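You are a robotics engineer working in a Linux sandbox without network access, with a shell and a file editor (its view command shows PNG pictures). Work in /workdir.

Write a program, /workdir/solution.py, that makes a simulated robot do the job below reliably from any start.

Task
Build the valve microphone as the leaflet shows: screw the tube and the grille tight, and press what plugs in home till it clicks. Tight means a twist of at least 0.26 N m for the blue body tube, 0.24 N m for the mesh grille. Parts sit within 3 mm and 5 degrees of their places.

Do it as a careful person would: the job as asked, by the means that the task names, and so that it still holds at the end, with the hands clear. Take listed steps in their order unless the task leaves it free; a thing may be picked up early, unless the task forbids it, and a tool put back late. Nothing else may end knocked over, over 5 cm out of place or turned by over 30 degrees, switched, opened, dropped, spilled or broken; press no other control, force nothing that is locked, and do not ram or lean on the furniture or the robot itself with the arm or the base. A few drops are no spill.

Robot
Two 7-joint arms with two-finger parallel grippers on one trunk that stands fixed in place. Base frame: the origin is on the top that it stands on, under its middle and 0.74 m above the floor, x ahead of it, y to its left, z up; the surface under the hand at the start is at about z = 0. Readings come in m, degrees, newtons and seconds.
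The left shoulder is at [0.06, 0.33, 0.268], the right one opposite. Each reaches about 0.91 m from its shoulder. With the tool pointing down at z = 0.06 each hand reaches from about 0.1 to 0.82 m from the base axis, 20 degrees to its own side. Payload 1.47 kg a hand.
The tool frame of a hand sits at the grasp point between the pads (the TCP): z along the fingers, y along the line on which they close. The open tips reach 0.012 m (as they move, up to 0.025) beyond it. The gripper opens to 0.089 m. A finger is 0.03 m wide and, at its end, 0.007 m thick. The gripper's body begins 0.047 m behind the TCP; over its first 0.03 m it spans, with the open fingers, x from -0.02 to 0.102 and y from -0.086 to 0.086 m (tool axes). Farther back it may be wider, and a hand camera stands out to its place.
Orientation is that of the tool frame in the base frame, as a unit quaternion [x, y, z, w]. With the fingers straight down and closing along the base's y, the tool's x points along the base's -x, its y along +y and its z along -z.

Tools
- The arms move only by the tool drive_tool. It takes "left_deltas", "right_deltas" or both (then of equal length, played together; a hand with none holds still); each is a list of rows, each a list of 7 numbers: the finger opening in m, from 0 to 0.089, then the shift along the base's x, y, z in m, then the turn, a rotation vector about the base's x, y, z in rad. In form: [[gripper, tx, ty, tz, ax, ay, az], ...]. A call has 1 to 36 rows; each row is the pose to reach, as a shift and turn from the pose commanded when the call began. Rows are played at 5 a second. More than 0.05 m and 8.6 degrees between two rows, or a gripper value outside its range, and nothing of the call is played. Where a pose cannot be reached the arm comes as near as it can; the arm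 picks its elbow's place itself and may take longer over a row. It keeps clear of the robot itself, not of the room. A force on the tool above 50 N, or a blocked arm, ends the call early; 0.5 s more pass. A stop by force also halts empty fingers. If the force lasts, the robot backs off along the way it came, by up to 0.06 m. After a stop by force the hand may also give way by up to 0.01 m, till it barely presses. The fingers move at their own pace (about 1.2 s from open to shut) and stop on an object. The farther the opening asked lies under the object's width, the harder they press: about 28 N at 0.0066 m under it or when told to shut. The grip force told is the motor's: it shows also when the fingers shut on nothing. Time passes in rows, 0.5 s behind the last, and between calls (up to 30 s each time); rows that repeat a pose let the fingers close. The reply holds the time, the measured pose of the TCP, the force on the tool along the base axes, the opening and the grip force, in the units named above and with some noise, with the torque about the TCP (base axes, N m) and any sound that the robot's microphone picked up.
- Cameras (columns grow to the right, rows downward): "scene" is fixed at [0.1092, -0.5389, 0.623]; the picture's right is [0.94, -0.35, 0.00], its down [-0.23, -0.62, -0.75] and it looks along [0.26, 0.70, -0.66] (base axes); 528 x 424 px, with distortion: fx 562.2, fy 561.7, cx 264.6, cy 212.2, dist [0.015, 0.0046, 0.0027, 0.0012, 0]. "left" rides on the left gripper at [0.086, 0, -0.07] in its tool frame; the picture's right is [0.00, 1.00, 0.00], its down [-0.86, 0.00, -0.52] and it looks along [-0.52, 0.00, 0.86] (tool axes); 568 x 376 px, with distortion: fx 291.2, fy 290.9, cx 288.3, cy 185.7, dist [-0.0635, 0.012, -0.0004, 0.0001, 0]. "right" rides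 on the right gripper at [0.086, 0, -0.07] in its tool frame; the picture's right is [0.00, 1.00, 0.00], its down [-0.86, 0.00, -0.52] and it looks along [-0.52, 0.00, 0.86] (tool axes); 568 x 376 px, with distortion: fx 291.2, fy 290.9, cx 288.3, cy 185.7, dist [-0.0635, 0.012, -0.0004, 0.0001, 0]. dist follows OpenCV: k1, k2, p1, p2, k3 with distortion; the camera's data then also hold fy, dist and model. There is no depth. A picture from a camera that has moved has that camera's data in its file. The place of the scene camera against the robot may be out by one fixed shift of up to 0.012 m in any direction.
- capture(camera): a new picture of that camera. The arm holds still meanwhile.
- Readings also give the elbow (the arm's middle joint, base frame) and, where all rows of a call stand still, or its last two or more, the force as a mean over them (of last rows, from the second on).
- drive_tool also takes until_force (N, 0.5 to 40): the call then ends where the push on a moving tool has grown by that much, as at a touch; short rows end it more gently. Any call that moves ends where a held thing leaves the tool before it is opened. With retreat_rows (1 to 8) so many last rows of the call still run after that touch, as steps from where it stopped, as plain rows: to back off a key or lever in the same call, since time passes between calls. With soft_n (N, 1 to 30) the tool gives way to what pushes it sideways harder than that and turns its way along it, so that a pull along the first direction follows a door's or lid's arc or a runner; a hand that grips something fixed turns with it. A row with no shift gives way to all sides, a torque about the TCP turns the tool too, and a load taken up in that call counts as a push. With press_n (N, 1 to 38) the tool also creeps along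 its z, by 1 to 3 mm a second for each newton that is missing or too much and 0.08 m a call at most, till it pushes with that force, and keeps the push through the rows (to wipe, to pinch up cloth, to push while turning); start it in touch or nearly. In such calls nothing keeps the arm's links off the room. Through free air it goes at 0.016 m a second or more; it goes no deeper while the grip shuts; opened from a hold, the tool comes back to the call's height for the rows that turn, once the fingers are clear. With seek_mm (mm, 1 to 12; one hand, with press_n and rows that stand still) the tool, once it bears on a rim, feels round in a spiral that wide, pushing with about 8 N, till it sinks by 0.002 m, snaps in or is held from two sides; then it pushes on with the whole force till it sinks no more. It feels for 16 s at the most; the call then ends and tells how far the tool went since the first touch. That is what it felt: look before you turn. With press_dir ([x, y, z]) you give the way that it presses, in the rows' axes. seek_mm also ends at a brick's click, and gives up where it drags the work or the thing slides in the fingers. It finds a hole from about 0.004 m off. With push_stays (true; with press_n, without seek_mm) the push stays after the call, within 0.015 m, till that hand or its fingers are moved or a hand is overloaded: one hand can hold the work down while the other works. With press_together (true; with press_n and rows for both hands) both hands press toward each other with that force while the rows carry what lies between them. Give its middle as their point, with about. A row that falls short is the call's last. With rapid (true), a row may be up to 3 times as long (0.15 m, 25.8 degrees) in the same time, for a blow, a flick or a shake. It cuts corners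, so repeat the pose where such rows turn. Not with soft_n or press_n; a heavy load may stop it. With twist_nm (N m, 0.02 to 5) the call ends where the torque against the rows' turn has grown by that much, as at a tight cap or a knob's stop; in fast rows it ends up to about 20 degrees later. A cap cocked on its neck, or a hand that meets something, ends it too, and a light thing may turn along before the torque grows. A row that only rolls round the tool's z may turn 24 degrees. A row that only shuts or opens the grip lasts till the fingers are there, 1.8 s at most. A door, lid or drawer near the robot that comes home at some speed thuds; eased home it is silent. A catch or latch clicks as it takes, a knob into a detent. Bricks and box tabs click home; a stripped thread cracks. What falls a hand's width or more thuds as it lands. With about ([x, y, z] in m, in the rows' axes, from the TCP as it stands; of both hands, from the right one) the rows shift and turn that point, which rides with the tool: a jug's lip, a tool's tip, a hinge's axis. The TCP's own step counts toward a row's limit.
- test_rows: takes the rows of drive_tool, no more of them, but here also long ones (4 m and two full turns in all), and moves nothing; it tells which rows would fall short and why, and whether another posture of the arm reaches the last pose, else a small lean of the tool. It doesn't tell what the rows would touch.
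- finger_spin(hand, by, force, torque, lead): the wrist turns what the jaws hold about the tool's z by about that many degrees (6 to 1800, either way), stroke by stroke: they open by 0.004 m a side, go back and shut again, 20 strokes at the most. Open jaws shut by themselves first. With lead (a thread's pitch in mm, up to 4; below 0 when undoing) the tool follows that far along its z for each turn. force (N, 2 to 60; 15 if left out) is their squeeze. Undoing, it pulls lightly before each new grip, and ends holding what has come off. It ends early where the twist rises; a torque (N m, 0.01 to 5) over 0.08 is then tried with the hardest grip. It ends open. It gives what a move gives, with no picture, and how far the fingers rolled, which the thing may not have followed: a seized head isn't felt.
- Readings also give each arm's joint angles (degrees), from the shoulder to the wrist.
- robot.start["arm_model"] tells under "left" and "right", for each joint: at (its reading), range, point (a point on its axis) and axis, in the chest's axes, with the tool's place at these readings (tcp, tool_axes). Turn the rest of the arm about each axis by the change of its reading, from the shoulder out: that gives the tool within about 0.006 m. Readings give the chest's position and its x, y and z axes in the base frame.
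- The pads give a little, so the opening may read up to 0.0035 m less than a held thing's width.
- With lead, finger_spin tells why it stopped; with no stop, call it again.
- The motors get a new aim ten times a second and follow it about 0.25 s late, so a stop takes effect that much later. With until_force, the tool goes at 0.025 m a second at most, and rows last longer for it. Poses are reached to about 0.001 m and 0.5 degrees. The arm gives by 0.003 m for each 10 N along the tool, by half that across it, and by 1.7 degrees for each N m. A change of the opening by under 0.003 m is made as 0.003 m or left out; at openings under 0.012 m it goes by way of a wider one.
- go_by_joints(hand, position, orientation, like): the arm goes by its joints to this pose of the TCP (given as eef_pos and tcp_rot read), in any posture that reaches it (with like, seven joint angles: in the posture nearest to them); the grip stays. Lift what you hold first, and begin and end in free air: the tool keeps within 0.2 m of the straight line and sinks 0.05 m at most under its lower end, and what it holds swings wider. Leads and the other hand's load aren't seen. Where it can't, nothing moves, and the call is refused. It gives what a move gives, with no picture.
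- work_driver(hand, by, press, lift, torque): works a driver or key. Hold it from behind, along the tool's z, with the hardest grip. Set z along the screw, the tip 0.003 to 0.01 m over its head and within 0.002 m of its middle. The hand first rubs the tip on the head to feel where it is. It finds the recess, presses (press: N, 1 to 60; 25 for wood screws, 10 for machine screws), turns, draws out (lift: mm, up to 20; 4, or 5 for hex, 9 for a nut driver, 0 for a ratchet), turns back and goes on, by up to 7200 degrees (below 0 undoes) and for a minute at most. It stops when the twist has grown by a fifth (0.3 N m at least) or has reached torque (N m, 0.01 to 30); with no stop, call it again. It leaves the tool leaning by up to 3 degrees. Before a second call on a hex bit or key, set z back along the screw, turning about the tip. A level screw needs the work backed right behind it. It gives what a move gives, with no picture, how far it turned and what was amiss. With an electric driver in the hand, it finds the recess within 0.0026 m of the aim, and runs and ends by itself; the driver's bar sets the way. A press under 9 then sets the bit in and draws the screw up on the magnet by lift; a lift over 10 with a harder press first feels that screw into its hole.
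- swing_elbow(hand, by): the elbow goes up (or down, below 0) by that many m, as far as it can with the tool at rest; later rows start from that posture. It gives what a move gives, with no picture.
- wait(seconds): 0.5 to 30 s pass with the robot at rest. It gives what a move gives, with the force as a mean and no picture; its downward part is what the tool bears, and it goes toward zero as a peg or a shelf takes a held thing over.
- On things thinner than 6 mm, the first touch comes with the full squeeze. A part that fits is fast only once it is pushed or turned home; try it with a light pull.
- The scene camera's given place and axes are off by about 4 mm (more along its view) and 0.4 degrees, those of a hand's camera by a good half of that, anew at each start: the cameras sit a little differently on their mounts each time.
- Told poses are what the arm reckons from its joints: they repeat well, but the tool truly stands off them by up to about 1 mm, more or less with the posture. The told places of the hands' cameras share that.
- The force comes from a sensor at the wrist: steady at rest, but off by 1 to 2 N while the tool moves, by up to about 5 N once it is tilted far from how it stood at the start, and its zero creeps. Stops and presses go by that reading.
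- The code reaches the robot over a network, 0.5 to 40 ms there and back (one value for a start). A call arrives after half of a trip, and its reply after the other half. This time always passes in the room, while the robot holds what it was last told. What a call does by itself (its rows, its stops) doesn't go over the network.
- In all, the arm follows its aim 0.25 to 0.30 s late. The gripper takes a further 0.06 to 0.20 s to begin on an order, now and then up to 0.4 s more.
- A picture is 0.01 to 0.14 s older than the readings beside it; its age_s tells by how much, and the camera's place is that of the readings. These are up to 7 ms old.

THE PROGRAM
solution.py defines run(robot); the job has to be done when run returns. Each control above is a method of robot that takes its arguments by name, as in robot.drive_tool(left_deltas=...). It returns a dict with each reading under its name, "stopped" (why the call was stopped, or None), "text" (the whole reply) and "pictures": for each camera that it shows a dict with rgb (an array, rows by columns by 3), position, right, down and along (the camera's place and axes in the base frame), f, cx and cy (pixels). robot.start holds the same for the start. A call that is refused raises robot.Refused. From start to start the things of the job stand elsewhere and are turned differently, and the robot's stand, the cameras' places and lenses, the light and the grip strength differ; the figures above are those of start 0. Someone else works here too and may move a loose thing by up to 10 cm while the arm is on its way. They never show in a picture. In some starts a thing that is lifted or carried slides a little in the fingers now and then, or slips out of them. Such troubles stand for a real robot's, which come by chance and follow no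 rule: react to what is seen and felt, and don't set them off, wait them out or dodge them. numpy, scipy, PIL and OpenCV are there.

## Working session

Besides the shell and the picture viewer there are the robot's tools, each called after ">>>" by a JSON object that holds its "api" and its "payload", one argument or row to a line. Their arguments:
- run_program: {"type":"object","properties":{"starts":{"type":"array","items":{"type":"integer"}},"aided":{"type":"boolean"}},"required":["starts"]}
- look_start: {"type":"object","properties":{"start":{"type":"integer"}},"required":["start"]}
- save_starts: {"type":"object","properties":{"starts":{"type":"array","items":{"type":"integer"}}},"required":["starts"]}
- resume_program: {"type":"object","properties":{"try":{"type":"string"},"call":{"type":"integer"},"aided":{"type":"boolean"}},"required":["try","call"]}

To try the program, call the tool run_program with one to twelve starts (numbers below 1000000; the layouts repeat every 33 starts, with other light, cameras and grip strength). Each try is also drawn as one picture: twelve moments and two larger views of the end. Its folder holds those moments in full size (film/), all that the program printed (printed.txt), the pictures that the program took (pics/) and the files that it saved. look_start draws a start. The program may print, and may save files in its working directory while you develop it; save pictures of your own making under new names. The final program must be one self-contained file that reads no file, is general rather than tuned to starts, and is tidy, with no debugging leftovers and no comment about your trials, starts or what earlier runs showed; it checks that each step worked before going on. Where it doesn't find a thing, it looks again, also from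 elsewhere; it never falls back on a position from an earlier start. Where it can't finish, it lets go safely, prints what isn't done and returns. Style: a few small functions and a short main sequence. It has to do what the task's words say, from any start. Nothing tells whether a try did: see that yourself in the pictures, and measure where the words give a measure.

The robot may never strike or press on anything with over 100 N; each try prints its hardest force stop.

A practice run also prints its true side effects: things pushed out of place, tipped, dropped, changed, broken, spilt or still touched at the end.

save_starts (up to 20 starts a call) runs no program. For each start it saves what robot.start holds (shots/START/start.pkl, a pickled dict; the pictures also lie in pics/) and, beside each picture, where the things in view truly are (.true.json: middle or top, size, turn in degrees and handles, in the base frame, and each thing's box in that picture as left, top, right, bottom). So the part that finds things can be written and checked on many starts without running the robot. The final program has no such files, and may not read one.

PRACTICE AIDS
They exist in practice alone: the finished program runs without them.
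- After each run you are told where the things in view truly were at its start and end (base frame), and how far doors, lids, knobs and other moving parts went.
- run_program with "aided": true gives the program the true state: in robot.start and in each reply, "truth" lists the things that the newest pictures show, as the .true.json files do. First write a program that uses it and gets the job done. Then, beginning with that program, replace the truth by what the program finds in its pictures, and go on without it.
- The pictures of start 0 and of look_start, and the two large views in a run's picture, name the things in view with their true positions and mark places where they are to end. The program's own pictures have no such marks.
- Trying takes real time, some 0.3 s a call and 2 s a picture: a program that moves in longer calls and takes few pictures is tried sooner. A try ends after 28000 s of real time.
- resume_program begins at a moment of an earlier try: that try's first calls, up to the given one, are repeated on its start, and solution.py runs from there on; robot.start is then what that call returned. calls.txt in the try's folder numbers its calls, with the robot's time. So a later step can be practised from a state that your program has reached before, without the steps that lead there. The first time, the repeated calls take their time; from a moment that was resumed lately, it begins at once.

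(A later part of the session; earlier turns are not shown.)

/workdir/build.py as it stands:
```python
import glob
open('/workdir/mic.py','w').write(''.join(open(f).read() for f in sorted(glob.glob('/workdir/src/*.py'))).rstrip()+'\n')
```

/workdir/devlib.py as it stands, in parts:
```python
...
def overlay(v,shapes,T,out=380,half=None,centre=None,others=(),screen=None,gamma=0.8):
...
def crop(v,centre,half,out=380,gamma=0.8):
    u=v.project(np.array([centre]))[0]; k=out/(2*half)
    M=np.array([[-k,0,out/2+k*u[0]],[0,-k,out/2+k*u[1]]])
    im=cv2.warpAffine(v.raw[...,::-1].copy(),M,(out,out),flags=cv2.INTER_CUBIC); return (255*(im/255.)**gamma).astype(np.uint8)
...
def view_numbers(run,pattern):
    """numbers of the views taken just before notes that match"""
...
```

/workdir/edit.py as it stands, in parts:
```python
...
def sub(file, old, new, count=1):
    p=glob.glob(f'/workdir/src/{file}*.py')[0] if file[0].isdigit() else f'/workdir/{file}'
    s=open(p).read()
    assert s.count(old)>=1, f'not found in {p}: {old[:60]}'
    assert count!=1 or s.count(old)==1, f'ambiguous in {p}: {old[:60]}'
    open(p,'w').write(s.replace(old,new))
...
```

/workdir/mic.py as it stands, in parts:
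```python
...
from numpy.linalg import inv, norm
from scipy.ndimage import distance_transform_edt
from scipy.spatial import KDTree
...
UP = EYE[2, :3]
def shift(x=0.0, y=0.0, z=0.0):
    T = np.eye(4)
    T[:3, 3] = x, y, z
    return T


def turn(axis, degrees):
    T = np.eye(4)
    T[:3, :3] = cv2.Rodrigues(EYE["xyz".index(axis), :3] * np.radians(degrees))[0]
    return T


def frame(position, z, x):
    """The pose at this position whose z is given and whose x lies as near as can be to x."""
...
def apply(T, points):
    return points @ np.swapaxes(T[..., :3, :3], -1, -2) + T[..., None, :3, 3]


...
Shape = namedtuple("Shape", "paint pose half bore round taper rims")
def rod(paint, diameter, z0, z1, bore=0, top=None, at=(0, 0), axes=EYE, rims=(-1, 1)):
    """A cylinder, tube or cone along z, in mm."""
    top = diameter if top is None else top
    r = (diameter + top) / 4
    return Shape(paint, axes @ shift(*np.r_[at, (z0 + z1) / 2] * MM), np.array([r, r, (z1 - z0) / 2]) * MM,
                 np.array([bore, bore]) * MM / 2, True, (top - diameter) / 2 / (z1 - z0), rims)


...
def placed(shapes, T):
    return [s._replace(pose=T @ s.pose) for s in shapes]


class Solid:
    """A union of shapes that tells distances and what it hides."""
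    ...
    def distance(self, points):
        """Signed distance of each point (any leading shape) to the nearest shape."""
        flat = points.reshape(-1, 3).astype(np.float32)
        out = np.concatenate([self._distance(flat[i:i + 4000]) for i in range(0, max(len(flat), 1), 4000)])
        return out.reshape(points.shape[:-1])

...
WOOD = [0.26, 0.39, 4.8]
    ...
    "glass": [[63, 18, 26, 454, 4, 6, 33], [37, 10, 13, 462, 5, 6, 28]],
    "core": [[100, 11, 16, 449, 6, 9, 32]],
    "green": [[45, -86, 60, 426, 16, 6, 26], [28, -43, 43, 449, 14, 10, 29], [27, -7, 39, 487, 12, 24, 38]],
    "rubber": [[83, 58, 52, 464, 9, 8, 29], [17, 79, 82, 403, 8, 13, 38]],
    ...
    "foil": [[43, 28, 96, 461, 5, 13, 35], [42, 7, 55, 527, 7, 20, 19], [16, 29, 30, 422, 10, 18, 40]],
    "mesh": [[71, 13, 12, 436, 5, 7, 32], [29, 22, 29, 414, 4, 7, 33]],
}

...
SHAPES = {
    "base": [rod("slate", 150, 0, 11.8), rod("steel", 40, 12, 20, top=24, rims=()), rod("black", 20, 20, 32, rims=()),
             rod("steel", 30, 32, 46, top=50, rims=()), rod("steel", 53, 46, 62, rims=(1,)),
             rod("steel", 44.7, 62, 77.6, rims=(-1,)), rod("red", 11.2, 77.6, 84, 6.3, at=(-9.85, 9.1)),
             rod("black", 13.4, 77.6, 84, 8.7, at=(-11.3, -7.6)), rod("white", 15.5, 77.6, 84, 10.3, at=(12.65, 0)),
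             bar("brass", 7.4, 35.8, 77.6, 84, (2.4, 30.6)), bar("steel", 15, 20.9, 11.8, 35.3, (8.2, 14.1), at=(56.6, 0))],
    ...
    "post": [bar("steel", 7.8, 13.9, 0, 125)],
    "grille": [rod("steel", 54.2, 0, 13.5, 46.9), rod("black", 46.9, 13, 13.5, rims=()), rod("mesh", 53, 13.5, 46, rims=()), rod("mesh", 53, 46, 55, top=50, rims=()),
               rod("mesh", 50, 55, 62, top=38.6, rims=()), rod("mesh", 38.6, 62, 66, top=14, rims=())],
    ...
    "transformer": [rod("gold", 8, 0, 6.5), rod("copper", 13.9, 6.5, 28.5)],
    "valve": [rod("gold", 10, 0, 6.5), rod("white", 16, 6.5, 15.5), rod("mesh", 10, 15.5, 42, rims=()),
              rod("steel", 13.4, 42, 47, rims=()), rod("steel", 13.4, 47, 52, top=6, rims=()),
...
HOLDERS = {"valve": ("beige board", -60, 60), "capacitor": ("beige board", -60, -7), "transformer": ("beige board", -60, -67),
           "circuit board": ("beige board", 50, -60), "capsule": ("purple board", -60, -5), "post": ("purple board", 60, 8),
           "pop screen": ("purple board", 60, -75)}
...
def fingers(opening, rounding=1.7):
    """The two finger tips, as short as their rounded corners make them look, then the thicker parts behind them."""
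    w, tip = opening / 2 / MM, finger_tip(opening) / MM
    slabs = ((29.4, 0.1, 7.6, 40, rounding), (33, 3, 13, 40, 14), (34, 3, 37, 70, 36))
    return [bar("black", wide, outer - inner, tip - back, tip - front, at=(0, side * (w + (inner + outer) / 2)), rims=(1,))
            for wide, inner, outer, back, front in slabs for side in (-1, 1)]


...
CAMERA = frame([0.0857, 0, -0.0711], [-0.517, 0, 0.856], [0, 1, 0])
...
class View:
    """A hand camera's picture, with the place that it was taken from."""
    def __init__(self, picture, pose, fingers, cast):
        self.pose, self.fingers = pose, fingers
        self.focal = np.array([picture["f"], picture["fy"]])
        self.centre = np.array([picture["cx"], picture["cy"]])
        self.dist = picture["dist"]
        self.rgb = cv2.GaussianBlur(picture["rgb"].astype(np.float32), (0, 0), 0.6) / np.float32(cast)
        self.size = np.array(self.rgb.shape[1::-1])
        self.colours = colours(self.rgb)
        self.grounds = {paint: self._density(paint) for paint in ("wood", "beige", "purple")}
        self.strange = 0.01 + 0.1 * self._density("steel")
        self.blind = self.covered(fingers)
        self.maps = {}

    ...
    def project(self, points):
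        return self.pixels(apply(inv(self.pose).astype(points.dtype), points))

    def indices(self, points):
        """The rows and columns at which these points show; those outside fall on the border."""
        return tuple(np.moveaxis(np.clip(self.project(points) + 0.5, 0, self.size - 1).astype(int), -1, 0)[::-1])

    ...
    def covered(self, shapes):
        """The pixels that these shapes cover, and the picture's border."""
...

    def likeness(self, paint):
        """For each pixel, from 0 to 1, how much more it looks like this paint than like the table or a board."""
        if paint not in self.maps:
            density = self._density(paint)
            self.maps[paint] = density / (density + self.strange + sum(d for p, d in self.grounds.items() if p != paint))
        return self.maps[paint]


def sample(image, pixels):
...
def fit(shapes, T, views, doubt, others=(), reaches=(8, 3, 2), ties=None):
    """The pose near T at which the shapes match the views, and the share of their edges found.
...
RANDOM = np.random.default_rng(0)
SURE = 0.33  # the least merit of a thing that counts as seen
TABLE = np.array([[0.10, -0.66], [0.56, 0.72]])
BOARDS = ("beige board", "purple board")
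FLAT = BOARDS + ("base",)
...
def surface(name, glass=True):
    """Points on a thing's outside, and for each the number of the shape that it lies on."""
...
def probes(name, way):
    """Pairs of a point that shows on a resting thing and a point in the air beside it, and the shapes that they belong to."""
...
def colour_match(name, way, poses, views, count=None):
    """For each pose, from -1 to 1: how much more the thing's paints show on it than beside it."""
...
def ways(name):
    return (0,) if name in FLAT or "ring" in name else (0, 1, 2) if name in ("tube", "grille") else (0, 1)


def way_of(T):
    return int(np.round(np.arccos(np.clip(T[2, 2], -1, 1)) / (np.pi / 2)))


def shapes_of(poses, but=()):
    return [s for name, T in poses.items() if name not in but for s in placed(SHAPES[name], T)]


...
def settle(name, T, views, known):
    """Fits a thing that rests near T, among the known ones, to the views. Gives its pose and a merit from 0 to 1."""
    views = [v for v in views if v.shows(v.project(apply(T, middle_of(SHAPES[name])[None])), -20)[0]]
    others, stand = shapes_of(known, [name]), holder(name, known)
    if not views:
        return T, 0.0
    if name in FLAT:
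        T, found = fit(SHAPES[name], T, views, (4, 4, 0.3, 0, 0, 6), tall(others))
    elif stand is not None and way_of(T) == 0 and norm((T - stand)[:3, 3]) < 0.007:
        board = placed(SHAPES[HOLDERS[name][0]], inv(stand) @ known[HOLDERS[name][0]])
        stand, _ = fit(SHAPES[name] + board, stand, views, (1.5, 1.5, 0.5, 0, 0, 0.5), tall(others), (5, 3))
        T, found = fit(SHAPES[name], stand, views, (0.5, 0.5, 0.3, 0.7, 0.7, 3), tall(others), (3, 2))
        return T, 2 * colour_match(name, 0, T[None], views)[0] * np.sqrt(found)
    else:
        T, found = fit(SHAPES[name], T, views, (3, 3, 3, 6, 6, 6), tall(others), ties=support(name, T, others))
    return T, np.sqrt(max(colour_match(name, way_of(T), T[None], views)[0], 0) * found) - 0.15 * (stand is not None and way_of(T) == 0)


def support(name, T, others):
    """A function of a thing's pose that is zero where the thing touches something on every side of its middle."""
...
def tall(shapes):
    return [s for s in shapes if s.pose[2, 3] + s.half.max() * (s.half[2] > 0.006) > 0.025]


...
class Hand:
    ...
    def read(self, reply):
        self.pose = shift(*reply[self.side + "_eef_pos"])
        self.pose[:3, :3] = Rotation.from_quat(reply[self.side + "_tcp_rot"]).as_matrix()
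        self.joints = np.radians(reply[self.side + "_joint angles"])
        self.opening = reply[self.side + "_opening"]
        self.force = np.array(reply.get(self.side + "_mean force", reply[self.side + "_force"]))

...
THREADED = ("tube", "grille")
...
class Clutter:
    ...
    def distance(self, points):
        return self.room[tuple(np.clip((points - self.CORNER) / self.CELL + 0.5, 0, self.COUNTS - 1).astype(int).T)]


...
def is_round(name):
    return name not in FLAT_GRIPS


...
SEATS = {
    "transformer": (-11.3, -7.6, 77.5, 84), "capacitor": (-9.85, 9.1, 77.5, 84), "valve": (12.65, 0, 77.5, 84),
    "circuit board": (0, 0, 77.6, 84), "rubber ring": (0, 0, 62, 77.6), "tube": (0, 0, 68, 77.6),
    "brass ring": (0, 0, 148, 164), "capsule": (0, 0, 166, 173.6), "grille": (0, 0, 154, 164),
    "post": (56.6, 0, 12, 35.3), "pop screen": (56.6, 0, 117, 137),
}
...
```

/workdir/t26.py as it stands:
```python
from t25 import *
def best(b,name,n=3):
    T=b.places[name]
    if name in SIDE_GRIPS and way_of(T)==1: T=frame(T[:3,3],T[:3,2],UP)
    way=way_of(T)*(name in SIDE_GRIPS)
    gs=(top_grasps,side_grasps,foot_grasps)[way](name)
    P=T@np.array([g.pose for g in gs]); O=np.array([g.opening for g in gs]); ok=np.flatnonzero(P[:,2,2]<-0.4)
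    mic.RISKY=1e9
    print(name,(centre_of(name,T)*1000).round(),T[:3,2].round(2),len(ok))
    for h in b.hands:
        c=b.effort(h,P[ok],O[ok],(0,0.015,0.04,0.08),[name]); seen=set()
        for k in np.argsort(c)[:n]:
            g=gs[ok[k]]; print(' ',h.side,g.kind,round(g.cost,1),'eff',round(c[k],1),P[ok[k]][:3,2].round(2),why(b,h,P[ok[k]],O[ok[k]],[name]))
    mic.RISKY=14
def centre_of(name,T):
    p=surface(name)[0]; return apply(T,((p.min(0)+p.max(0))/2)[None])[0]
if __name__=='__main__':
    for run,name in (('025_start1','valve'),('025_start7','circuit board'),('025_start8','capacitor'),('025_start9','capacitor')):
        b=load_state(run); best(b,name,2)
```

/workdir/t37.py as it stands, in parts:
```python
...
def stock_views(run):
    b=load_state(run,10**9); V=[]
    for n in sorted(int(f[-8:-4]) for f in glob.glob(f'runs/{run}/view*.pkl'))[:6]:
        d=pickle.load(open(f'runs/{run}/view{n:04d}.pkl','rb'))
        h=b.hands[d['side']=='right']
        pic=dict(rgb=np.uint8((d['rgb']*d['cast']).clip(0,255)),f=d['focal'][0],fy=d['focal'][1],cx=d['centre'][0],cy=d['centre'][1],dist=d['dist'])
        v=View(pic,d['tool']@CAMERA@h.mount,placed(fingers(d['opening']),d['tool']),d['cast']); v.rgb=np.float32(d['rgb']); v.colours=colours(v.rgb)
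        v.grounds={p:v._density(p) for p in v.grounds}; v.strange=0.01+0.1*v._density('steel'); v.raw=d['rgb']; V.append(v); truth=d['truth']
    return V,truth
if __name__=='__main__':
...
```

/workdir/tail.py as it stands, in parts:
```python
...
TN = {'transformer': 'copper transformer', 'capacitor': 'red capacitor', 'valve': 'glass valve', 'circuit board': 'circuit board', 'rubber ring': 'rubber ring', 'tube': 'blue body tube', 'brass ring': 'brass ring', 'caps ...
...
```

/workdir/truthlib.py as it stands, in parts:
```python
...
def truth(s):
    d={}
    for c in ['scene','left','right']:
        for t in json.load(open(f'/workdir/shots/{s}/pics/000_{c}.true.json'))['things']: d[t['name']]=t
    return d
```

```bash
cd /workdir && ls runs/033_start1 | grep -v "^view\|^state" ; grep -il "someone\|moved" runs/*/*.txt | grep -v log.txt | head; grep -H "^MOVED" runs/0[01]*/log.txt | grep -v "sock\|cassette\|stack" | sed -E 's/runs.//; s/.log.txt:MOVED//; s/ +/ /g; s/\. / /g' | cut -c1-110 | head; grep -H "^MOVED" runs/0[23]*/log.txt | grep -v "sock\|cassette\|stack\|rubber" | sed -E 's/runs.//; s/.log.txt:MOVED//; s/ +/ /g; s/\. / /g' | cut -c1-110 | tail -n +11 | head -30
```

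```text
calls.txt
film
film.png
log.txt
pics
printed.txt
solution.py
runs/003_start0/printed.txt
runs/011_start0/printed.txt
runs/012_start0/printed.txt
runs/014_start0/printed.txt
029_start1 circuit board [336 173 9.] -> [332 169 12.] by #351
029_start1 circuit board [331 170 9.] -> [324 170 10.] by #408
029_start1 circuit board [324 170 9.] -> [316 171 10.] by #468
029_start3 teal t-shirt [616 433 48.] -> [626 442 47.] by #403
029_start3 cream basket [624 550 40.] -> [633 560 40.] by #403
029_start7 microphone leaflet [556 -40 133.] -> [565 -49 133.] by #626
029_start7 gold capsule [ 328 -322 15.] -> [ 326 -275 15.] by #757
029_start7 mesh grille [ 312 -429 35.] -> [ 326 -394 33.] by #757
029_start7 metal post [ 371 -297 72.] -> [ 360 -241 72.] by #757
029_start7 pop screen [ 370 -380 62.] -> [ 379 -324 62.] by #757
029_start7 purple parts board [ 310 -305 17.] -> [ 305 -259 17.] by #757
029_start7 gold capsule [ 326 -275 15.] -> [ 313 -277 15.] by #758
029_start7 mesh grille [ 326 -394 33.] -> [ 322 -397 33.] by #758
029_start7 metal post [ 360 -241 72.] -> [ 349 -243 72.] by #758
029_start7 pop screen [ 379 -324 62.] -> [ 367 -324 62.] by #758
029_start7 purple parts board [ 305 -259 17.] -> [ 292 -263 17.] by #758
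029_start8 mesh grille [ 328 -330 35.] -> [ 434 -284 36.] by #711
029_start8 metal post [ 390 -196 72.] -> [ 453 -157 72.] by #711
029_start8 pop screen [ 398 -279 62.] -> [ 467 -238 62.] by #711
029_start8 purple parts board [ 331 -209 17.] -> [ 395 -175 17.] by #711
029_start9 red capacitor [423 291 6.] -> [500 258 6.] by #214
033_start1 circuit board [215 91 9.] -> [214 90 4.] by #443
033_start12 circuit board [ 320 -360 48.] -> [ 291 -388 4.] by #526
033_start14 glass valve [258 270 17.] -> [254 279 17.] by #188
033_start18 circuit board [ 200 -140 64.] -> [ 214 -108 4.] by #501
033_start19 metal post [298 -8 71.] -> [304 49 16.] by #1104
033_start20 circuit board [239 226 193.] -> [250 257 108.] by #442
033_start20 circuit board [250 257 108.] -> [250 257 267.] by #443
033_start20 circuit board [250 257 267.] -> [250 257 277.] by #444
033_start20 circuit board [250 257 277.] -> [242 262 324.] by #445
```

```bash
cd /workdir && export OMP_NUM_THREADS=1 OPENBLAS_NUM_THREADS=1; cat > t48.py <<'EOF'
"""dataset of resting parts in views: python t48.py make | eval [names]"""
from t26 import *
def fresh(run,n):
    d=pickle.load(open(f'runs/{run}/view{n:04d}.pkl','rb'))
    pic=dict(rgb=np.float32(d['rgb'])+0.5,f=d['focal'][0],fy=d['focal'][1],cx=d['centre'][0],cy=d['centre'][1],dist=d['dist'])
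    blur=cv2.GaussianBlur; cv2.GaussianBlur=lambda im,*a,**k: (setattr(cv2,'GaussianBlur',blur),im)[1]
    v=View(pic,d['pose'],placed(fingers(d['opening']),d['tool']),(1,1,1)); cv2.GaussianBlur=blur
    v.raw=d['rgb']; v.d=d; v.truth=d['truth']; v.tool=d['tool']; v.other=[Shape(*s) for s in d['other']]
    return v
if __name__=='__main__' and sys.argv[1]=='make':
    rng=np.random.default_rng(1); cases=[]
    for run in sorted(glob.glob('runs/033*')+glob.glob('runs/029*')+glob.glob('runs/032*')):
        run=run[5:]
        for f in sorted(glob.glob(f'runs/{run}/view*.pkl'))[6:]:
            d=pickle.load(open(f,'rb')); n=int(f[-8:-4])
            if d['load']: continue
            for name,T in d['places'].items():
                t=d['truth'].get(TN[name])
                if name in FLAT or not t or norm(centre_of(name,T)-t['centre'])>0.003 or t['centre'][2]>0.075 or norm((T-d['places']['base'])[:2,3])<0.06: continue
                if abs(t['tilt']-np.degrees(np.arccos(np.clip(T[2,2],-1,1))))>12 and 'ring' not in name: continue
                p=apply(inv(d['pose']),np.array([t['centre']]))[0]
                if 0.03<p[2]<0.27 and abs(p[0]/p[2])<0.3 and -0.45<p[1]/p[2]<0.3: cases.append((run,n,name))
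    out=[]
    for name in SEATS:
        L=[c for c in cases if c[2]==name]; out+=[L[i] for i in sorted(rng.permutation(len(L))[:(70 if name in('post','grille') else 36)])]; print(name,len(L))
    pickle.dump(sorted(out),open('cases.pkl','wb'))
elif __name__=='__main__':
    rng=np.random.default_rng(1); res={}
    for run,n,name in pickle.load(open('cases.pkl','rb')):
        if sys.argv[2:] and name.split()[0] not in sys.argv[2:]: continue
        v=fresh(run,n); known=v.d['places']; T=known[name]
        T1,m=settle(name,T,[v],known); c=colour_match(name,way_of(T1),T1[None],[v])[0]
        others=Solid([s for s in shapes_of(known,BOARDS)]); neg=0
        for k in range(20):
            a=rng.uniform(0,6.3); N=shift(*rng.uniform(0.04,0.09)*np.array([np.cos(a),np.sin(a)]))@T
            if others.distance(apply(N,surface(name)[0][::9])).min()>0.004 and not v.blind[v.indices(centre_of(name,N)[None])][0]:
                neg=settle(name,N,[v],known)[1]+0.15*(name in HOLDERS and way_of(T)==0); break
        res.setdefault(name,[]).append((m,neg,c,norm(centre_of(name,T1)-centre_of(name,T))*1000,run,n))
    for name,L in res.items():
        A=np.array([l[:4] for l in L]); w=min(L)
        print(f'{name:14s} n={len(L)} pos',np.percentile(A[:,0],[0,5,20,50]).round(2),'neg',np.percentile(A[:,1],[50,90,100]).round(2),'drift',np.percentile(A[:,3],[90,100]).round(1),w[4:])
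    pickle.dump(res,open('res.pkl','wb'))
EOF
python t48.py make | tr '\n' ' '; time python t48.py eval
```

```text
transformer 44 capacitor 69 valve 52 circuit board 115 rubber ring 89 tube 43 brass ring 40 capsule 37 grille 39 post 39 pop screen 30 transformer    n=36 pos [0.61 0.67 0.71 0.75] neg [0.   0.01 0.1 ] drift [1.7 3. ] ('029_start7', 56)
rubber ring    n=36 pos [0.4  0.59 0.71 0.85] neg [0.   0.05 0.12] drift [2.2 4.4] ('029_start7', 53)
capacitor      n=36 pos [0.59 0.7  0.74 0.78] neg [0.   0.03 0.16] drift [1.5 3. ] ('033_start21', 191)
circuit board  n=36 pos [0.24 0.36 0.68 0.76] neg [0.   0.01 0.1 ] drift [1.7 2.6] ('033_start14', 487)
valve          n=36 pos [0.36 0.36 0.49 0.55] neg [0.   0.04 0.11] drift [1.9 3.3] ('029_start8', 264)
tube           n=36 pos [0.39 0.46 0.53 0.6 ] neg [0.   0.06 0.11] drift [1.9 3.2] ('033_start12', 442)
brass ring     n=36 pos [0.55 0.66 0.74 0.8 ] neg [0.   0.03 0.09] drift [2.  2.6] ('033_start20', 85)
post           n=39 pos [-0.16  0.18  0.37  0.5 ] neg [0.01 0.09 0.25] drift [1.9 2.8] ('033_start1', 808)
capsule        n=36 pos [0.34 0.45 0.56 0.69] neg [0.   0.01 0.05] drift [2.  3.1] ('033_start19', 807)
grille         n=39 pos [0.   0.   0.21 0.48] neg [0.   0.06 0.16] drift [1.8 2.2] ('033_start14', 1227)
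pop screen     n=30 pos [0.13 0.18 0.3  0.5 ] neg [0.   0.06 0.09] drift [3.4 4. ] ('033_start21', 1062)
real	0m54.974s
user	0m54.512s
sys	0m0.432s
```

```bash
cd /workdir && export OMP_NUM_THREADS=1 OPENBLAS_NUM_THREADS=1; cat edit.py; cat mk.sh; cp -r src src_ctx6; python - <<'EOF'
from edit import *
sub('15','''    "core": [[100, 11, 16, 449, 6, 9, 32]],
''','''    "core": [[71, 13, 12, 436, 5, 7, 32], [29, 22, 29, 414, 4, 7, 33]],
    "void": [[100, 3, 3, 290, 9, 10, 35]],
''')
sub('15','''    "mesh": [[71, 13, 12, 436, 5, 7, 32], [29, 22, 29, 414, 4, 7, 33]],
''','''    "mesh": [[55, 11, 12, 440, 6, 8, 50], [45, 22, 29, 424, 6, 9, 50]],
''')
sub('20','rod("mesh", 10, 15.5, 42, rims=())','rod("core", 10, 15.5, 42, rims=())')
sub('20','rod("black", 46.9, 13, 13.5, rims=())','rod("void", 46.9, 13, 13.5, rims=())')
sub('30','''        self.strange =''','''        self.grounds["wood"] += self._table_density()
        self.strange =''')
sub('30','''    def likeness(self, paint):''','''    def _table_density(self):
        """How common each pixel's tone is on the table as this picture shows it, with its shadows and its sheen."""
        sizes = np.array([0.015, 0.02, 0.15])
        bins = np.clip((self.colours - WOOD) / sizes + 12, 0, 23).astype(int)
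        smooth = cv2.blur(self.colours, (7, 7))
        table = (np.abs(smooth - WOOD) < [0.11, 0.15, 1.2]).all(2) & (np.abs(smooth - self.colours)[..., 2] < 0.08)
        counts = gaussian_filter(np.histogramdd(bins[table], [np.arange(25)] * 3)[0], 1)
        return np.float32(counts / (table.sum() + 5000) / sizes.prod())[tuple(np.moveaxis(bins, 2, 0))]

    def _weave(self):
        """From 0 to 1: how finely each spot is patterned both ways."""
        grain = cv2.medianBlur(np.sqrt(cv2.cornerMinEigenVal(np.log(self.rgb.mean(2) + 40), 5).clip(0)), 5)
        return 1 / (1 + ((0.015 + 1.3 * np.median(grain)) / (grain + 1e-6)) ** 4)

    def likeness(self, paint):''')
sub('30','''            self.maps[paint] = density / (density + self.strange + sum(d for p, d in self.grounds.items() if p != paint))
''','''            self.maps[paint] = density / (density + self.strange + sum(d for p, d in self.grounds.items() if p != paint))
            if paint == "mesh":
                self.maps[paint] = self._weave() * (0.6 + 0.4 * cv2.blur(self.maps[paint], (5, 5)))
''')
sub('00','import distance_transform_edt','import distance_transform_edt, gaussian_filter')
EOF
python build.py; time python t48.py eval
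```

```text
import glob
def sub(file, old, new, count=1):
    p=glob.glob(f'/workdir/src/{file}*.py')[0] if file[0].isdigit() else f'/workdir/{file}'
    s=open(p).read()
    assert s.count(old)>=1, f'not found in {p}: {old[:60]}'
    assert count!=1 or s.count(old)==1, f'ambiguous in {p}: {old[:60]}'
    open(p,'w').write(s.replace(old,new))
def between(file, start, end, new):
    p=glob.glob(f'/workdir/src/{file}*.py')[0] if file[0].isdigit() else f'/workdir/{file}'
    s=open(p).read(); assert s.count(start)==1, f'{start} x{s.count(start)}'; i=s.index(start); j=s.index(end,i+1) if end else len(s)
    open(p,'w').write(s[:i]+new+s[j:])
#!/bin/bash
# usage: mk.sh experiment.py  -> solution.py = mic.py + tail.py + experiment
cd /workdir && python build.py && cat mic.py tail.py $1 > solution.py && python -c "import solution"
transformer    n=36 pos [0.66 0.7  0.72 0.76] neg [0.   0.   0.07] drift [1.7 2.9] ('029_start7', 56)
rubber ring    n=36 pos [0.4  0.59 0.71 0.85] neg [0.   0.05 0.11] drift [2.2 4.4] ('029_start7', 53)
capacitor      n=36 pos [0.62 0.71 0.76 0.8 ] neg [0.   0.01 0.07] drift [1.5 3. ] ('033_start21', 191)
circuit board  n=36 pos [0.21 0.38 0.69 0.76] neg [0.   0.01 0.1 ] drift [1.7 2.6] ('033_start14', 487)
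valve          n=36 pos [0.37 0.38 0.51 0.58] neg [0.   0.03 0.04] drift [1.9 3.4] ('029_start7', 164)
tube           n=36 pos [0.39 0.46 0.52 0.59] neg [0.   0.06 0.12] drift [1.9 3.5] ('033_start12', 442)
brass ring     n=36 pos [0.56 0.68 0.74 0.79] neg [0.   0.03 0.08] drift [2.  2.6] ('033_start20', 85)
post           n=39 pos [-0.17  0.17  0.26  0.43] neg [0.01 0.09 0.21] drift [1.9 2.8] ('033_start1', 808)
capsule        n=36 pos [0.32 0.43 0.55 0.69] neg [0.   0.02 0.06] drift [2.  3.1] ('033_start19', 807)
grille         n=39 pos [0.   0.09 0.39 0.51] neg [0.   0.06 0.2 ] drift [1.9 4.3] ('033_start14', 1128)
pop screen     n=30 pos [0.13 0.2  0.29 0.48] neg [0.   0.06 0.1 ] drift [3.5 4. ] ('033_start21', 1062)
real	1m10.395s
user	1m8.612s
sys	0m1.676s
```

```bash
cd /workdir && export OMP_NUM_THREADS=1 OPENBLAS_NUM_THREADS=1; cat > t49.py <<'EOF'
from t48 import *
res=pickle.load(open('res.pkl','rb')); rows=[]
for name,k in [(a.split(':')[0].replace('_',' '),int(a.split(':')[1])) for a in sys.argv[1:]]:
    for m,neg,c,dr,run,n in sorted(res[name])[:k]:
        v=fresh(run,n); T=v.d['places'][name]; T1,m=settle(name,T,[v],v.d['places'])
        a=overlay(v,SHAPES[name],T1,220,gamma=0.7); 
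        P=apply(T1,probes(name,way_of(T1))[0].reshape(-1,3))
        main=max(SHAPES[name],key=lambda s:s.half.prod()).paint
        cv2.putText(a,f'{run[9:]}:{n} {m:.2f} c{c:.2f}',(2,12),0,0.45,(0,0,255),1)
        raw=np.uint8(np.dstack([v.likeness(main)]*3)*255)
        for i,p in enumerate(v.project(P)): cv2.circle(raw,(int(p[0]),int(p[1])),1,(255,0,0) if i%2 else (0,200,0),-1)
        v.raw=raw; rows.append(np.hstack([a,overlay(v,SHAPES[name],T1,220)]))
rows+=[rows[0]*0]*(-len(rows)%3)
cv2.imwrite('v/a.png',np.vstack([np.hstack(rows[k:k+3]) for k in range(0,len(rows),3)]))
EOF
python t49.py post:5 grille:4 pop_screen:3
```

```text
(no output)
```

View /workdir/v/a.png

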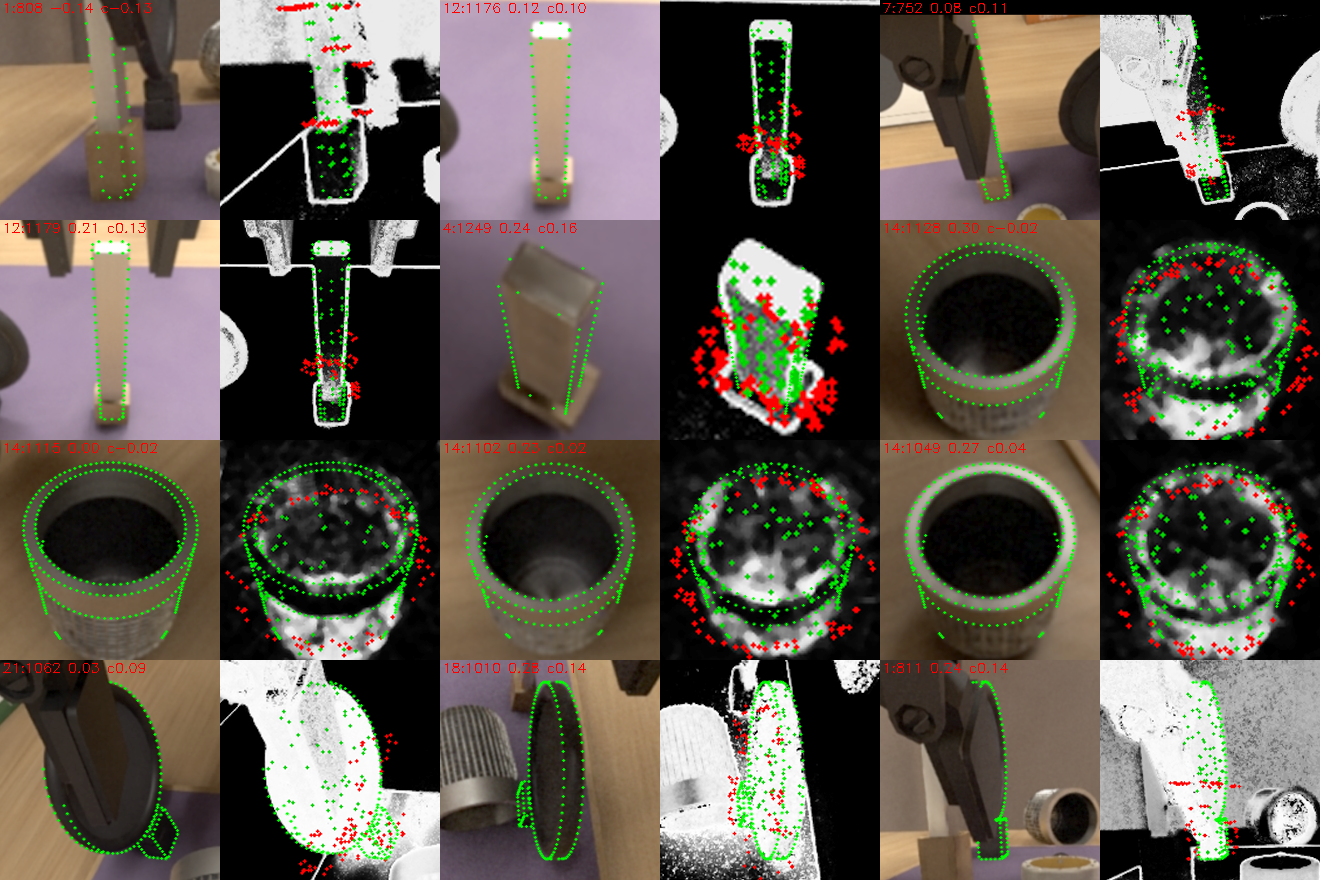

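```bash
cd /workdir && export OMP_NUM_THREADS=1 OPENBLAS_NUM_THREADS=1; cat > t50.py <<'EOF'
from t48 import *
last=[0]
_fit=mic.fit
def spy(*a,**k):
    r=_fit(*a,**k); last[0]=r[1]; return r
mic.fit=spy
rng=np.random.default_rng(1); res={}
for run,n,name in pickle.load(open('cases.pkl','rb')):
    v=fresh(run,n); known=v.d['places']; T=known[name]
    def one(T):
        T1,m=settle(name,T,[v],known); return last[0],colour_match(name,way_of(T1),T1[None],[v])[0]
    pos=one(T); others=Solid([s for s in shapes_of(known,BOARDS)]); negs=[]
    for k in range(20):
        a=rng.uniform(0,6.3); N=shift(*rng.uniform(0.04,0.09)*np.array([np.cos(a),np.sin(a)]))@T
        if len(negs)<2 and others.distance(apply(N,surface(name)[0][::9])).min()>0.004 and not v.blind[v.indices(centre_of(name,N)[None])][0]: negs.append(one(N))
    res.setdefault(name,[]).append((pos,negs))
pickle.dump(res,open('res2.pkl','wb'))
for name,L in res.items():
    P=np.array([l[0] for l in L]); N=np.array(sum([l[1] for l in L],[]))
    f=lambda A:0.7*A[:,0]+0.3*A[:,1]
    print(f'{name:14s} found pos',np.percentile(P[:,0],[0,5,50]).round(2),'neg',np.percentile(N[:,0],[50,90,100]).round(2),'| mix pos',np.percentile(f(P),[0,5,50]).round(2),'neg',np.percentile(f(N),[50,90,100]).round(2))
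EOF
python t50.py
```

```text
transformer    found pos [0.57 0.6  0.66] neg [0.   0.05 0.22] | mix pos [0.63 0.67 0.72] neg [0.   0.04 0.19]
rubber ring    found pos [0.64 0.7  0.8 ] neg [0.   0.05 0.08] | mix pos [0.53 0.66 0.82] neg [0.   0.05 0.08]
capacitor      found pos [0.58 0.63 0.71] neg [0.   0.04 0.12] | mix pos [0.62 0.68 0.76] neg [0.   0.03 0.1 ]
circuit board  found pos [0.42 0.61 0.7 ] neg [0.02 0.07 0.23] | mix pos [0.32 0.53 0.74] neg [0.01 0.06 0.21]
valve          found pos [0.26 0.29 0.45] neg [0.   0.07 0.16] | mix pos [0.3  0.32 0.49] neg [0.   0.05 0.1 ]
tube           found pos [0.52 0.54 0.64] neg [0.04 0.1  0.16] | mix pos [0.48 0.52 0.61] neg [0.02 0.06 0.14]
brass ring     found pos [0.57 0.66 0.77] neg [0.02 0.05 0.08] | mix pos [0.57 0.67 0.78] neg [0.01 0.03 0.07]
post           found pos [0.3  0.35 0.52] neg [0.02 0.15 0.43] | mix pos [0.24 0.31 0.44] neg [0.02 0.14 0.36]
capsule        found pos [0.51 0.58 0.73] neg [0.01 0.11 0.48] | mix pos [0.42 0.51 0.7 ] neg [0.   0.06 0.39]
grille         found pos [0.42 0.48 0.56] neg [0.02 0.12 0.23] | mix pos [0.36 0.38 0.54] neg [0.01 0.07 0.16]
pop screen     found pos [0.39 0.41 0.53] neg [0.02 0.19 0.31] | mix pos [0.33 0.38 0.46] neg [0.01 0.15 0.26]
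```

```bash
cd /workdir && export OMP_NUM_THREADS=1 OPENBLAS_NUM_THREADS=1; python - <<'EOF'
from edit import *
sub('40','''SURE = 0.33  # the least merit of a thing that counts as seen''','''SURE, STILL = 0.33, 0.2  # the least merit of a thing that counts as found, and as still being where it was''')
sub('40','''        T, found = fit(SHAPES[name], stand, views, (0.5, 0.5, 0.3, 0.7, 0.7, 3), tall(others), (3, 2))
        return T, 2 * colour_match(name, 0, T[None], views)[0] * np.sqrt(found)
    else:
        T, found = fit(SHAPES[name], T, views, (3, 3, 3, 6, 6, 6), tall(others), ties=support(name, T, others))
    return T, np.sqrt(max(colour_match(name, way_of(T), T[None], views)[0], 0) * found) - 0.15 * (stand is not None and way_of(T) == 0)
''','''        T, found = fit(SHAPES[name], stand, views, (0.5, 0.5, 0.3, 0.7, 0.7, 3), tall(others) + board_of(name, known), (3, 2))
        return T, 1.3 * merit_of(name, T, views, found)
    else:
        T, found = fit(SHAPES[name], T, views, (3, 3, 3, 6, 6, 6), tall(others), ties=support(name, T, others))
    return T, merit_of(name, T, views, found) * (0.8 if stand is not None and way_of(T) == 0 else 1)


def board_of(name, known):
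    return placed(SHAPES[HOLDERS[name][0]], known[HOLDERS[name][0]])


def merit_of(name, T, views, found):
    """Joins the share of a thing's edges found with how well its colours match."""
    return np.sqrt(found * max(0.3 * found + 0.7 * colour_match(name, way_of(T), T[None], views)[0], 0))
''')
sub('40','''        board = placed(SHAPES[HOLDERS[name][0]], inv(stand) @ known[HOLDERS[name][0]])
        stand, _ = fit(SHAPES[name] + board, stand,''','''        stand, _ = fit(SHAPES[name] + placed(board_of(name, known), inv(stand)), stand,''')
EOF
python build.py; sed -i 's/v.grounds={p:v._density(p) for p in v.grounds}; v.strange=0.01+0.1\*v._density(.steel.); //' t37.py; python - <<'EOF'
import re
s=open('/workdir/t37.py').read()
i=s.index("        pic=dict"); j=s.index("    return V,truth")
s=s[:i]+"""        v=fresh(run,n); v.pose=d['tool']@CAMERA@h.mount; v.blind=v.covered(v.fingers); V.append(v); truth=d['truth']
"""+s[j:]
s=s.replace("from t26 import *","from t48 import *")
open('/workdir/t37.py','w').write(s)
s=open('/workdir/t48.py').read().replace("+0.15*(name in HOLDERS and way_of(T)==0)","")
open('/workdir/t48.py','w').write(s)
EOF
(python t37.py 031_start1 031_start2 > o1.txt 2>&1 &  python t37.py 033 029 > o2.txt 2>&1; wait); cat o1.txt o2.txt | cut -c1-250
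```

```text
031_start11 30s [post holder 0.52 there]; grille m=0.41 err=12
031_start12 34s 
031_start13 31s 
031_start14 34s 
031_start15 37s 
031_start16 37s 
031_start18 31s [pop screen holder 0.52 there]; [post holder 0.53 there]
031_start19 34s 
031_start20 35s [circuit board holder 0.22 empty]
031_start21 37s [circuit board holder 0.21 empty]
031_start22 37s 
029_start1 34s [post holder 0.55 there]
029_start3 35s 
029_start4 36s 
029_start7 32s [valve holder 0.50 there]
029_start8 30s 
029_start9 31s 
033_start1 35s 
033_start12 34s 
033_start14 35s 
033_start18 31s [post holder 0.54 there]; grille m=0.45 err=9
033_start19 35s 
033_start20 32s [circuit board holder 0.21 empty]
033_start21 31s [post holder 0.53 there]; [circuit board holder 0.23 empty]
033_start3 34s 
033_start9 29s capacitor m=0.76 err=5
```

```bash
cd /workdir && export OMP_NUM_THREADS=1 OPENBLAS_NUM_THREADS=1; cat > t51.py <<'EOF'
from t48 import *
def flipped(name,T):
    c=shift(z=np.ptp(surface(name)[0][:,2])/2); U=frame(T[:3,3],T[:3,2],UP+0.01*T[:3,0]) if is_round(name) else T
    return U@c@turn('x',180)@inv(c)
res={}
extra=[('033_start21',n,'grille') for n in (1188,1218,1241,1247)]
for run,n,name in pickle.load(open('cases.pkl','rb'))+extra:
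    if name not in ('grille','tube','valve','transformer','capacitor'): continue
    v=fresh(run,n); known=v.d['places']; T=known[name] if (run,n,name) not in extra else shift(0.410,-0.059,0)
    if way_of(T)!=1 and name not in THREADED: continue
    a=settle(name,T,[v],known)[1]; b=settle(name,flipped(name,T),[v],known)[1]
    res.setdefault((name,way_of(T)),[]).append((round(a-b,2),round(a,2),run[4:],n))
for k,L in res.items(): print(k,len(L),np.median([l[0] for l in L]),[tuple(map(str,l)) for l in sorted(L)[:3]])
EOF
python t51.py
```

```text
('transformer', 1) 36 0.28500000000000003 [('0.06', '0.7', 'start1', '65'), ('0.21', '0.68', 'start1', '73'), ('0.21', '0.7', 'start12', '54')]
('capacitor', 1) 36 0.21 [('0.13', '0.76', 'start14', '177'), ('0.14', '0.82', 'start3', '160'), ('0.15', '0.76', 'start21', '230')]
('valve', 1) 22 0.175 [('0.04', '0.37', 'start14', '185'), ('0.08', '0.44', 'start14', '182'), ('0.14', '0.5', 'start1', '271')]
('tube', 1) 36 0.26 [('0.1', '0.47', 'start12', '442'), ('0.12', '0.51', 'start4', '89'), ('0.16', '0.55', 'start12', '764')]
('grille', 1) 29 0.21 [('0.07', '0.51', 'start9', '955'), ('0.12', '0.51', 'start3', '992'), ('0.13', '0.45', 'start3', '995')]
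('grille', 2) 9 0.18 [('-0.06', '0.22', 'start14', '1115'), ('0.1', '0.39', 'start14', '1128'), ('0.14', '0.39', 'start14', '1227')]
('grille', 0) 5 0.28 [('0.13', '0.52', 'start21', '1188'), ('0.26', '0.57', 'start21', '1241'), ('0.28', '0.41', 'start21', '1247')]
```

```bash
cd /workdir && export OMP_NUM_THREADS=1 OPENBLAS_NUM_THREADS=1; cat > t52.py <<'EOF'
from t48 import *
def inhand(run,name):
    """(own view number, all view numbers, line)"""
    out=[]
    for ns,l in view_numbers(run,'^in hand '+name):
        out.append((ns,l))
    return out
if __name__=='__main__':
  ims=[]
  for run,name,k in (('033_start12','transformer',3),('033_start19','transformer',3),('033_start14','transformer',3)):
    for i,(ns,l) in enumerate(inhand(run,name)[:5]): print(i,ns,l[:130])
    ns,l=inhand(run,name)[k]
    for n in ns[-2:]:
        v=fresh(run,n); c=np.array(v.truth[TN[name]]['centre']); z=apply(inv(v.pose),c[None])[0,2]
        im=crop(v,c,0.03*291/z,330); cv2.putText(im,f'{run[9:]}:{n} {v.d["load"]}',(2,12),0,0.45,(0,0,255),1); ims.append(im)
  cv2.imwrite('v/a.png',np.vstack([np.hstack(ims[0::2]),np.hstack(ims[1::2])]))
EOF
python t52.py
```

```text
0 [59, 62, 68] in hand transformer 0.51 c=[416.  460.6  45.7] tilt=93.3 c=[416.3 460.9  45.7] tilt=92.8 0.26 TRUE [416. 460.  45.] tilt=90 yaw=17
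1 [62, 68, 75] in hand transformer 0.56 c=[389.8 177.5 110. ] tilt=44.8 c=[390.2 177.9 109.9] tilt=45.7 0.11 TRUE [390. 177. 110.] tilt=42 yaw=91
2 [82, 87, 94] in hand transformer 0.55 c=[394.3 182.8 110.1] tilt=39.7 c=[390.9 177.3 110.9] tilt=43.8 0.19 TRUE [390. 177. 110.] tilt=42 yaw=91
3 [94, 104, 111] in hand transformer 0.47 c=[265.4 153.3 109.4] tilt=0.4 c=[265.6 153.5 110.7] tilt=0.0 0.24 TRUE [266. 158. 114.] tilt=3 yaw=-83.0
4 [111, 115, 117] in hand transformer 0.54 c=[265.6 154.7 105. ] tilt=0.4 c=[265.2 152.9 103.3] tilt=0.5 0.24 TRUE [266. 158. 109.] tilt=2 yaw=-82.0
0 [59, 62, 68] in hand transformer 0.54 c=[288.5 553.   40.2] tilt=114.3 c=[288.2 553.1  40.6] tilt=114.8 0.13 TRUE [288. 554.  40.] tilt=117 yaw
1 [62, 68, 75] in hand transformer 0.72 c=[331.5 178.8  66.1] tilt=44.7 c=[331.3 178.4  67.7] tilt=44.6 0.40 TRUE [331. 179.  69.] tilt=47 yaw=45
2 [83, 86, 93] in hand transformer 0.57 c=[335.4 185.   68.1] tilt=42.7 c=[333.1 179.8  67.3] tilt=45.0 0.08 TRUE [332. 179.  69.] tilt=47 yaw=45
3 [93, 105, 111] in hand transformer 0.53 c=[258.1 227.3 112.6] tilt=2.1 c=[256.7 223.3 109.7] tilt=0.4 0.21 TRUE [258. 228. 114.] tilt=2 yaw=-120.
4 [111, 115, 117] in hand transformer 0.56 c=[257.  223.9 103.3] tilt=0.1 c=[256.9 223.8 103.1] tilt=0.2 0.24 TRUE [257. 225. 105.] tilt=0 yaw=-120.
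0 [69, 73, 79] in hand transformer 0.58 c=[257.  152.7  46.6] tilt=87.0 c=[257.2 152.5  45.8] tilt=91.8 0.37 TRUE [256. 152.  46.] tilt=90 yaw=69
1 [73, 79, 87] in hand transformer 0.62 c=[369.7  62.1  66.8] tilt=43.6 c=[369.7  62.2  67.8] tilt=42.8 0.31 TRUE [369.  62.  67.] tilt=46 yaw=-1
2 [93, 96, 103] in hand transformer 0.45 c=[369.3  62.1  66.6] tilt=39.2 c=[369.3  62.1  68. ] tilt=43.7 0.05 TRUE [368.  62.  67.] tilt=46 yaw=-1
3 [103, 117, 125] in hand transformer 0.54 c=[249.3 -22.3 110.2] tilt=6.6 c=[249.3 -23.2 110.5] tilt=0.4 0.09 TRUE [250. -22. 110.] tilt=7 yaw=112.0
4 [125, 129, 131] in hand transformer 0.54 c=[247.3 -23.9 103.9] tilt=0.7 c=[247.1 -23.9 103.8] tilt=0.4 0.15 TRUE [247. -24. 104.] tilt=1 yaw=112.0
```

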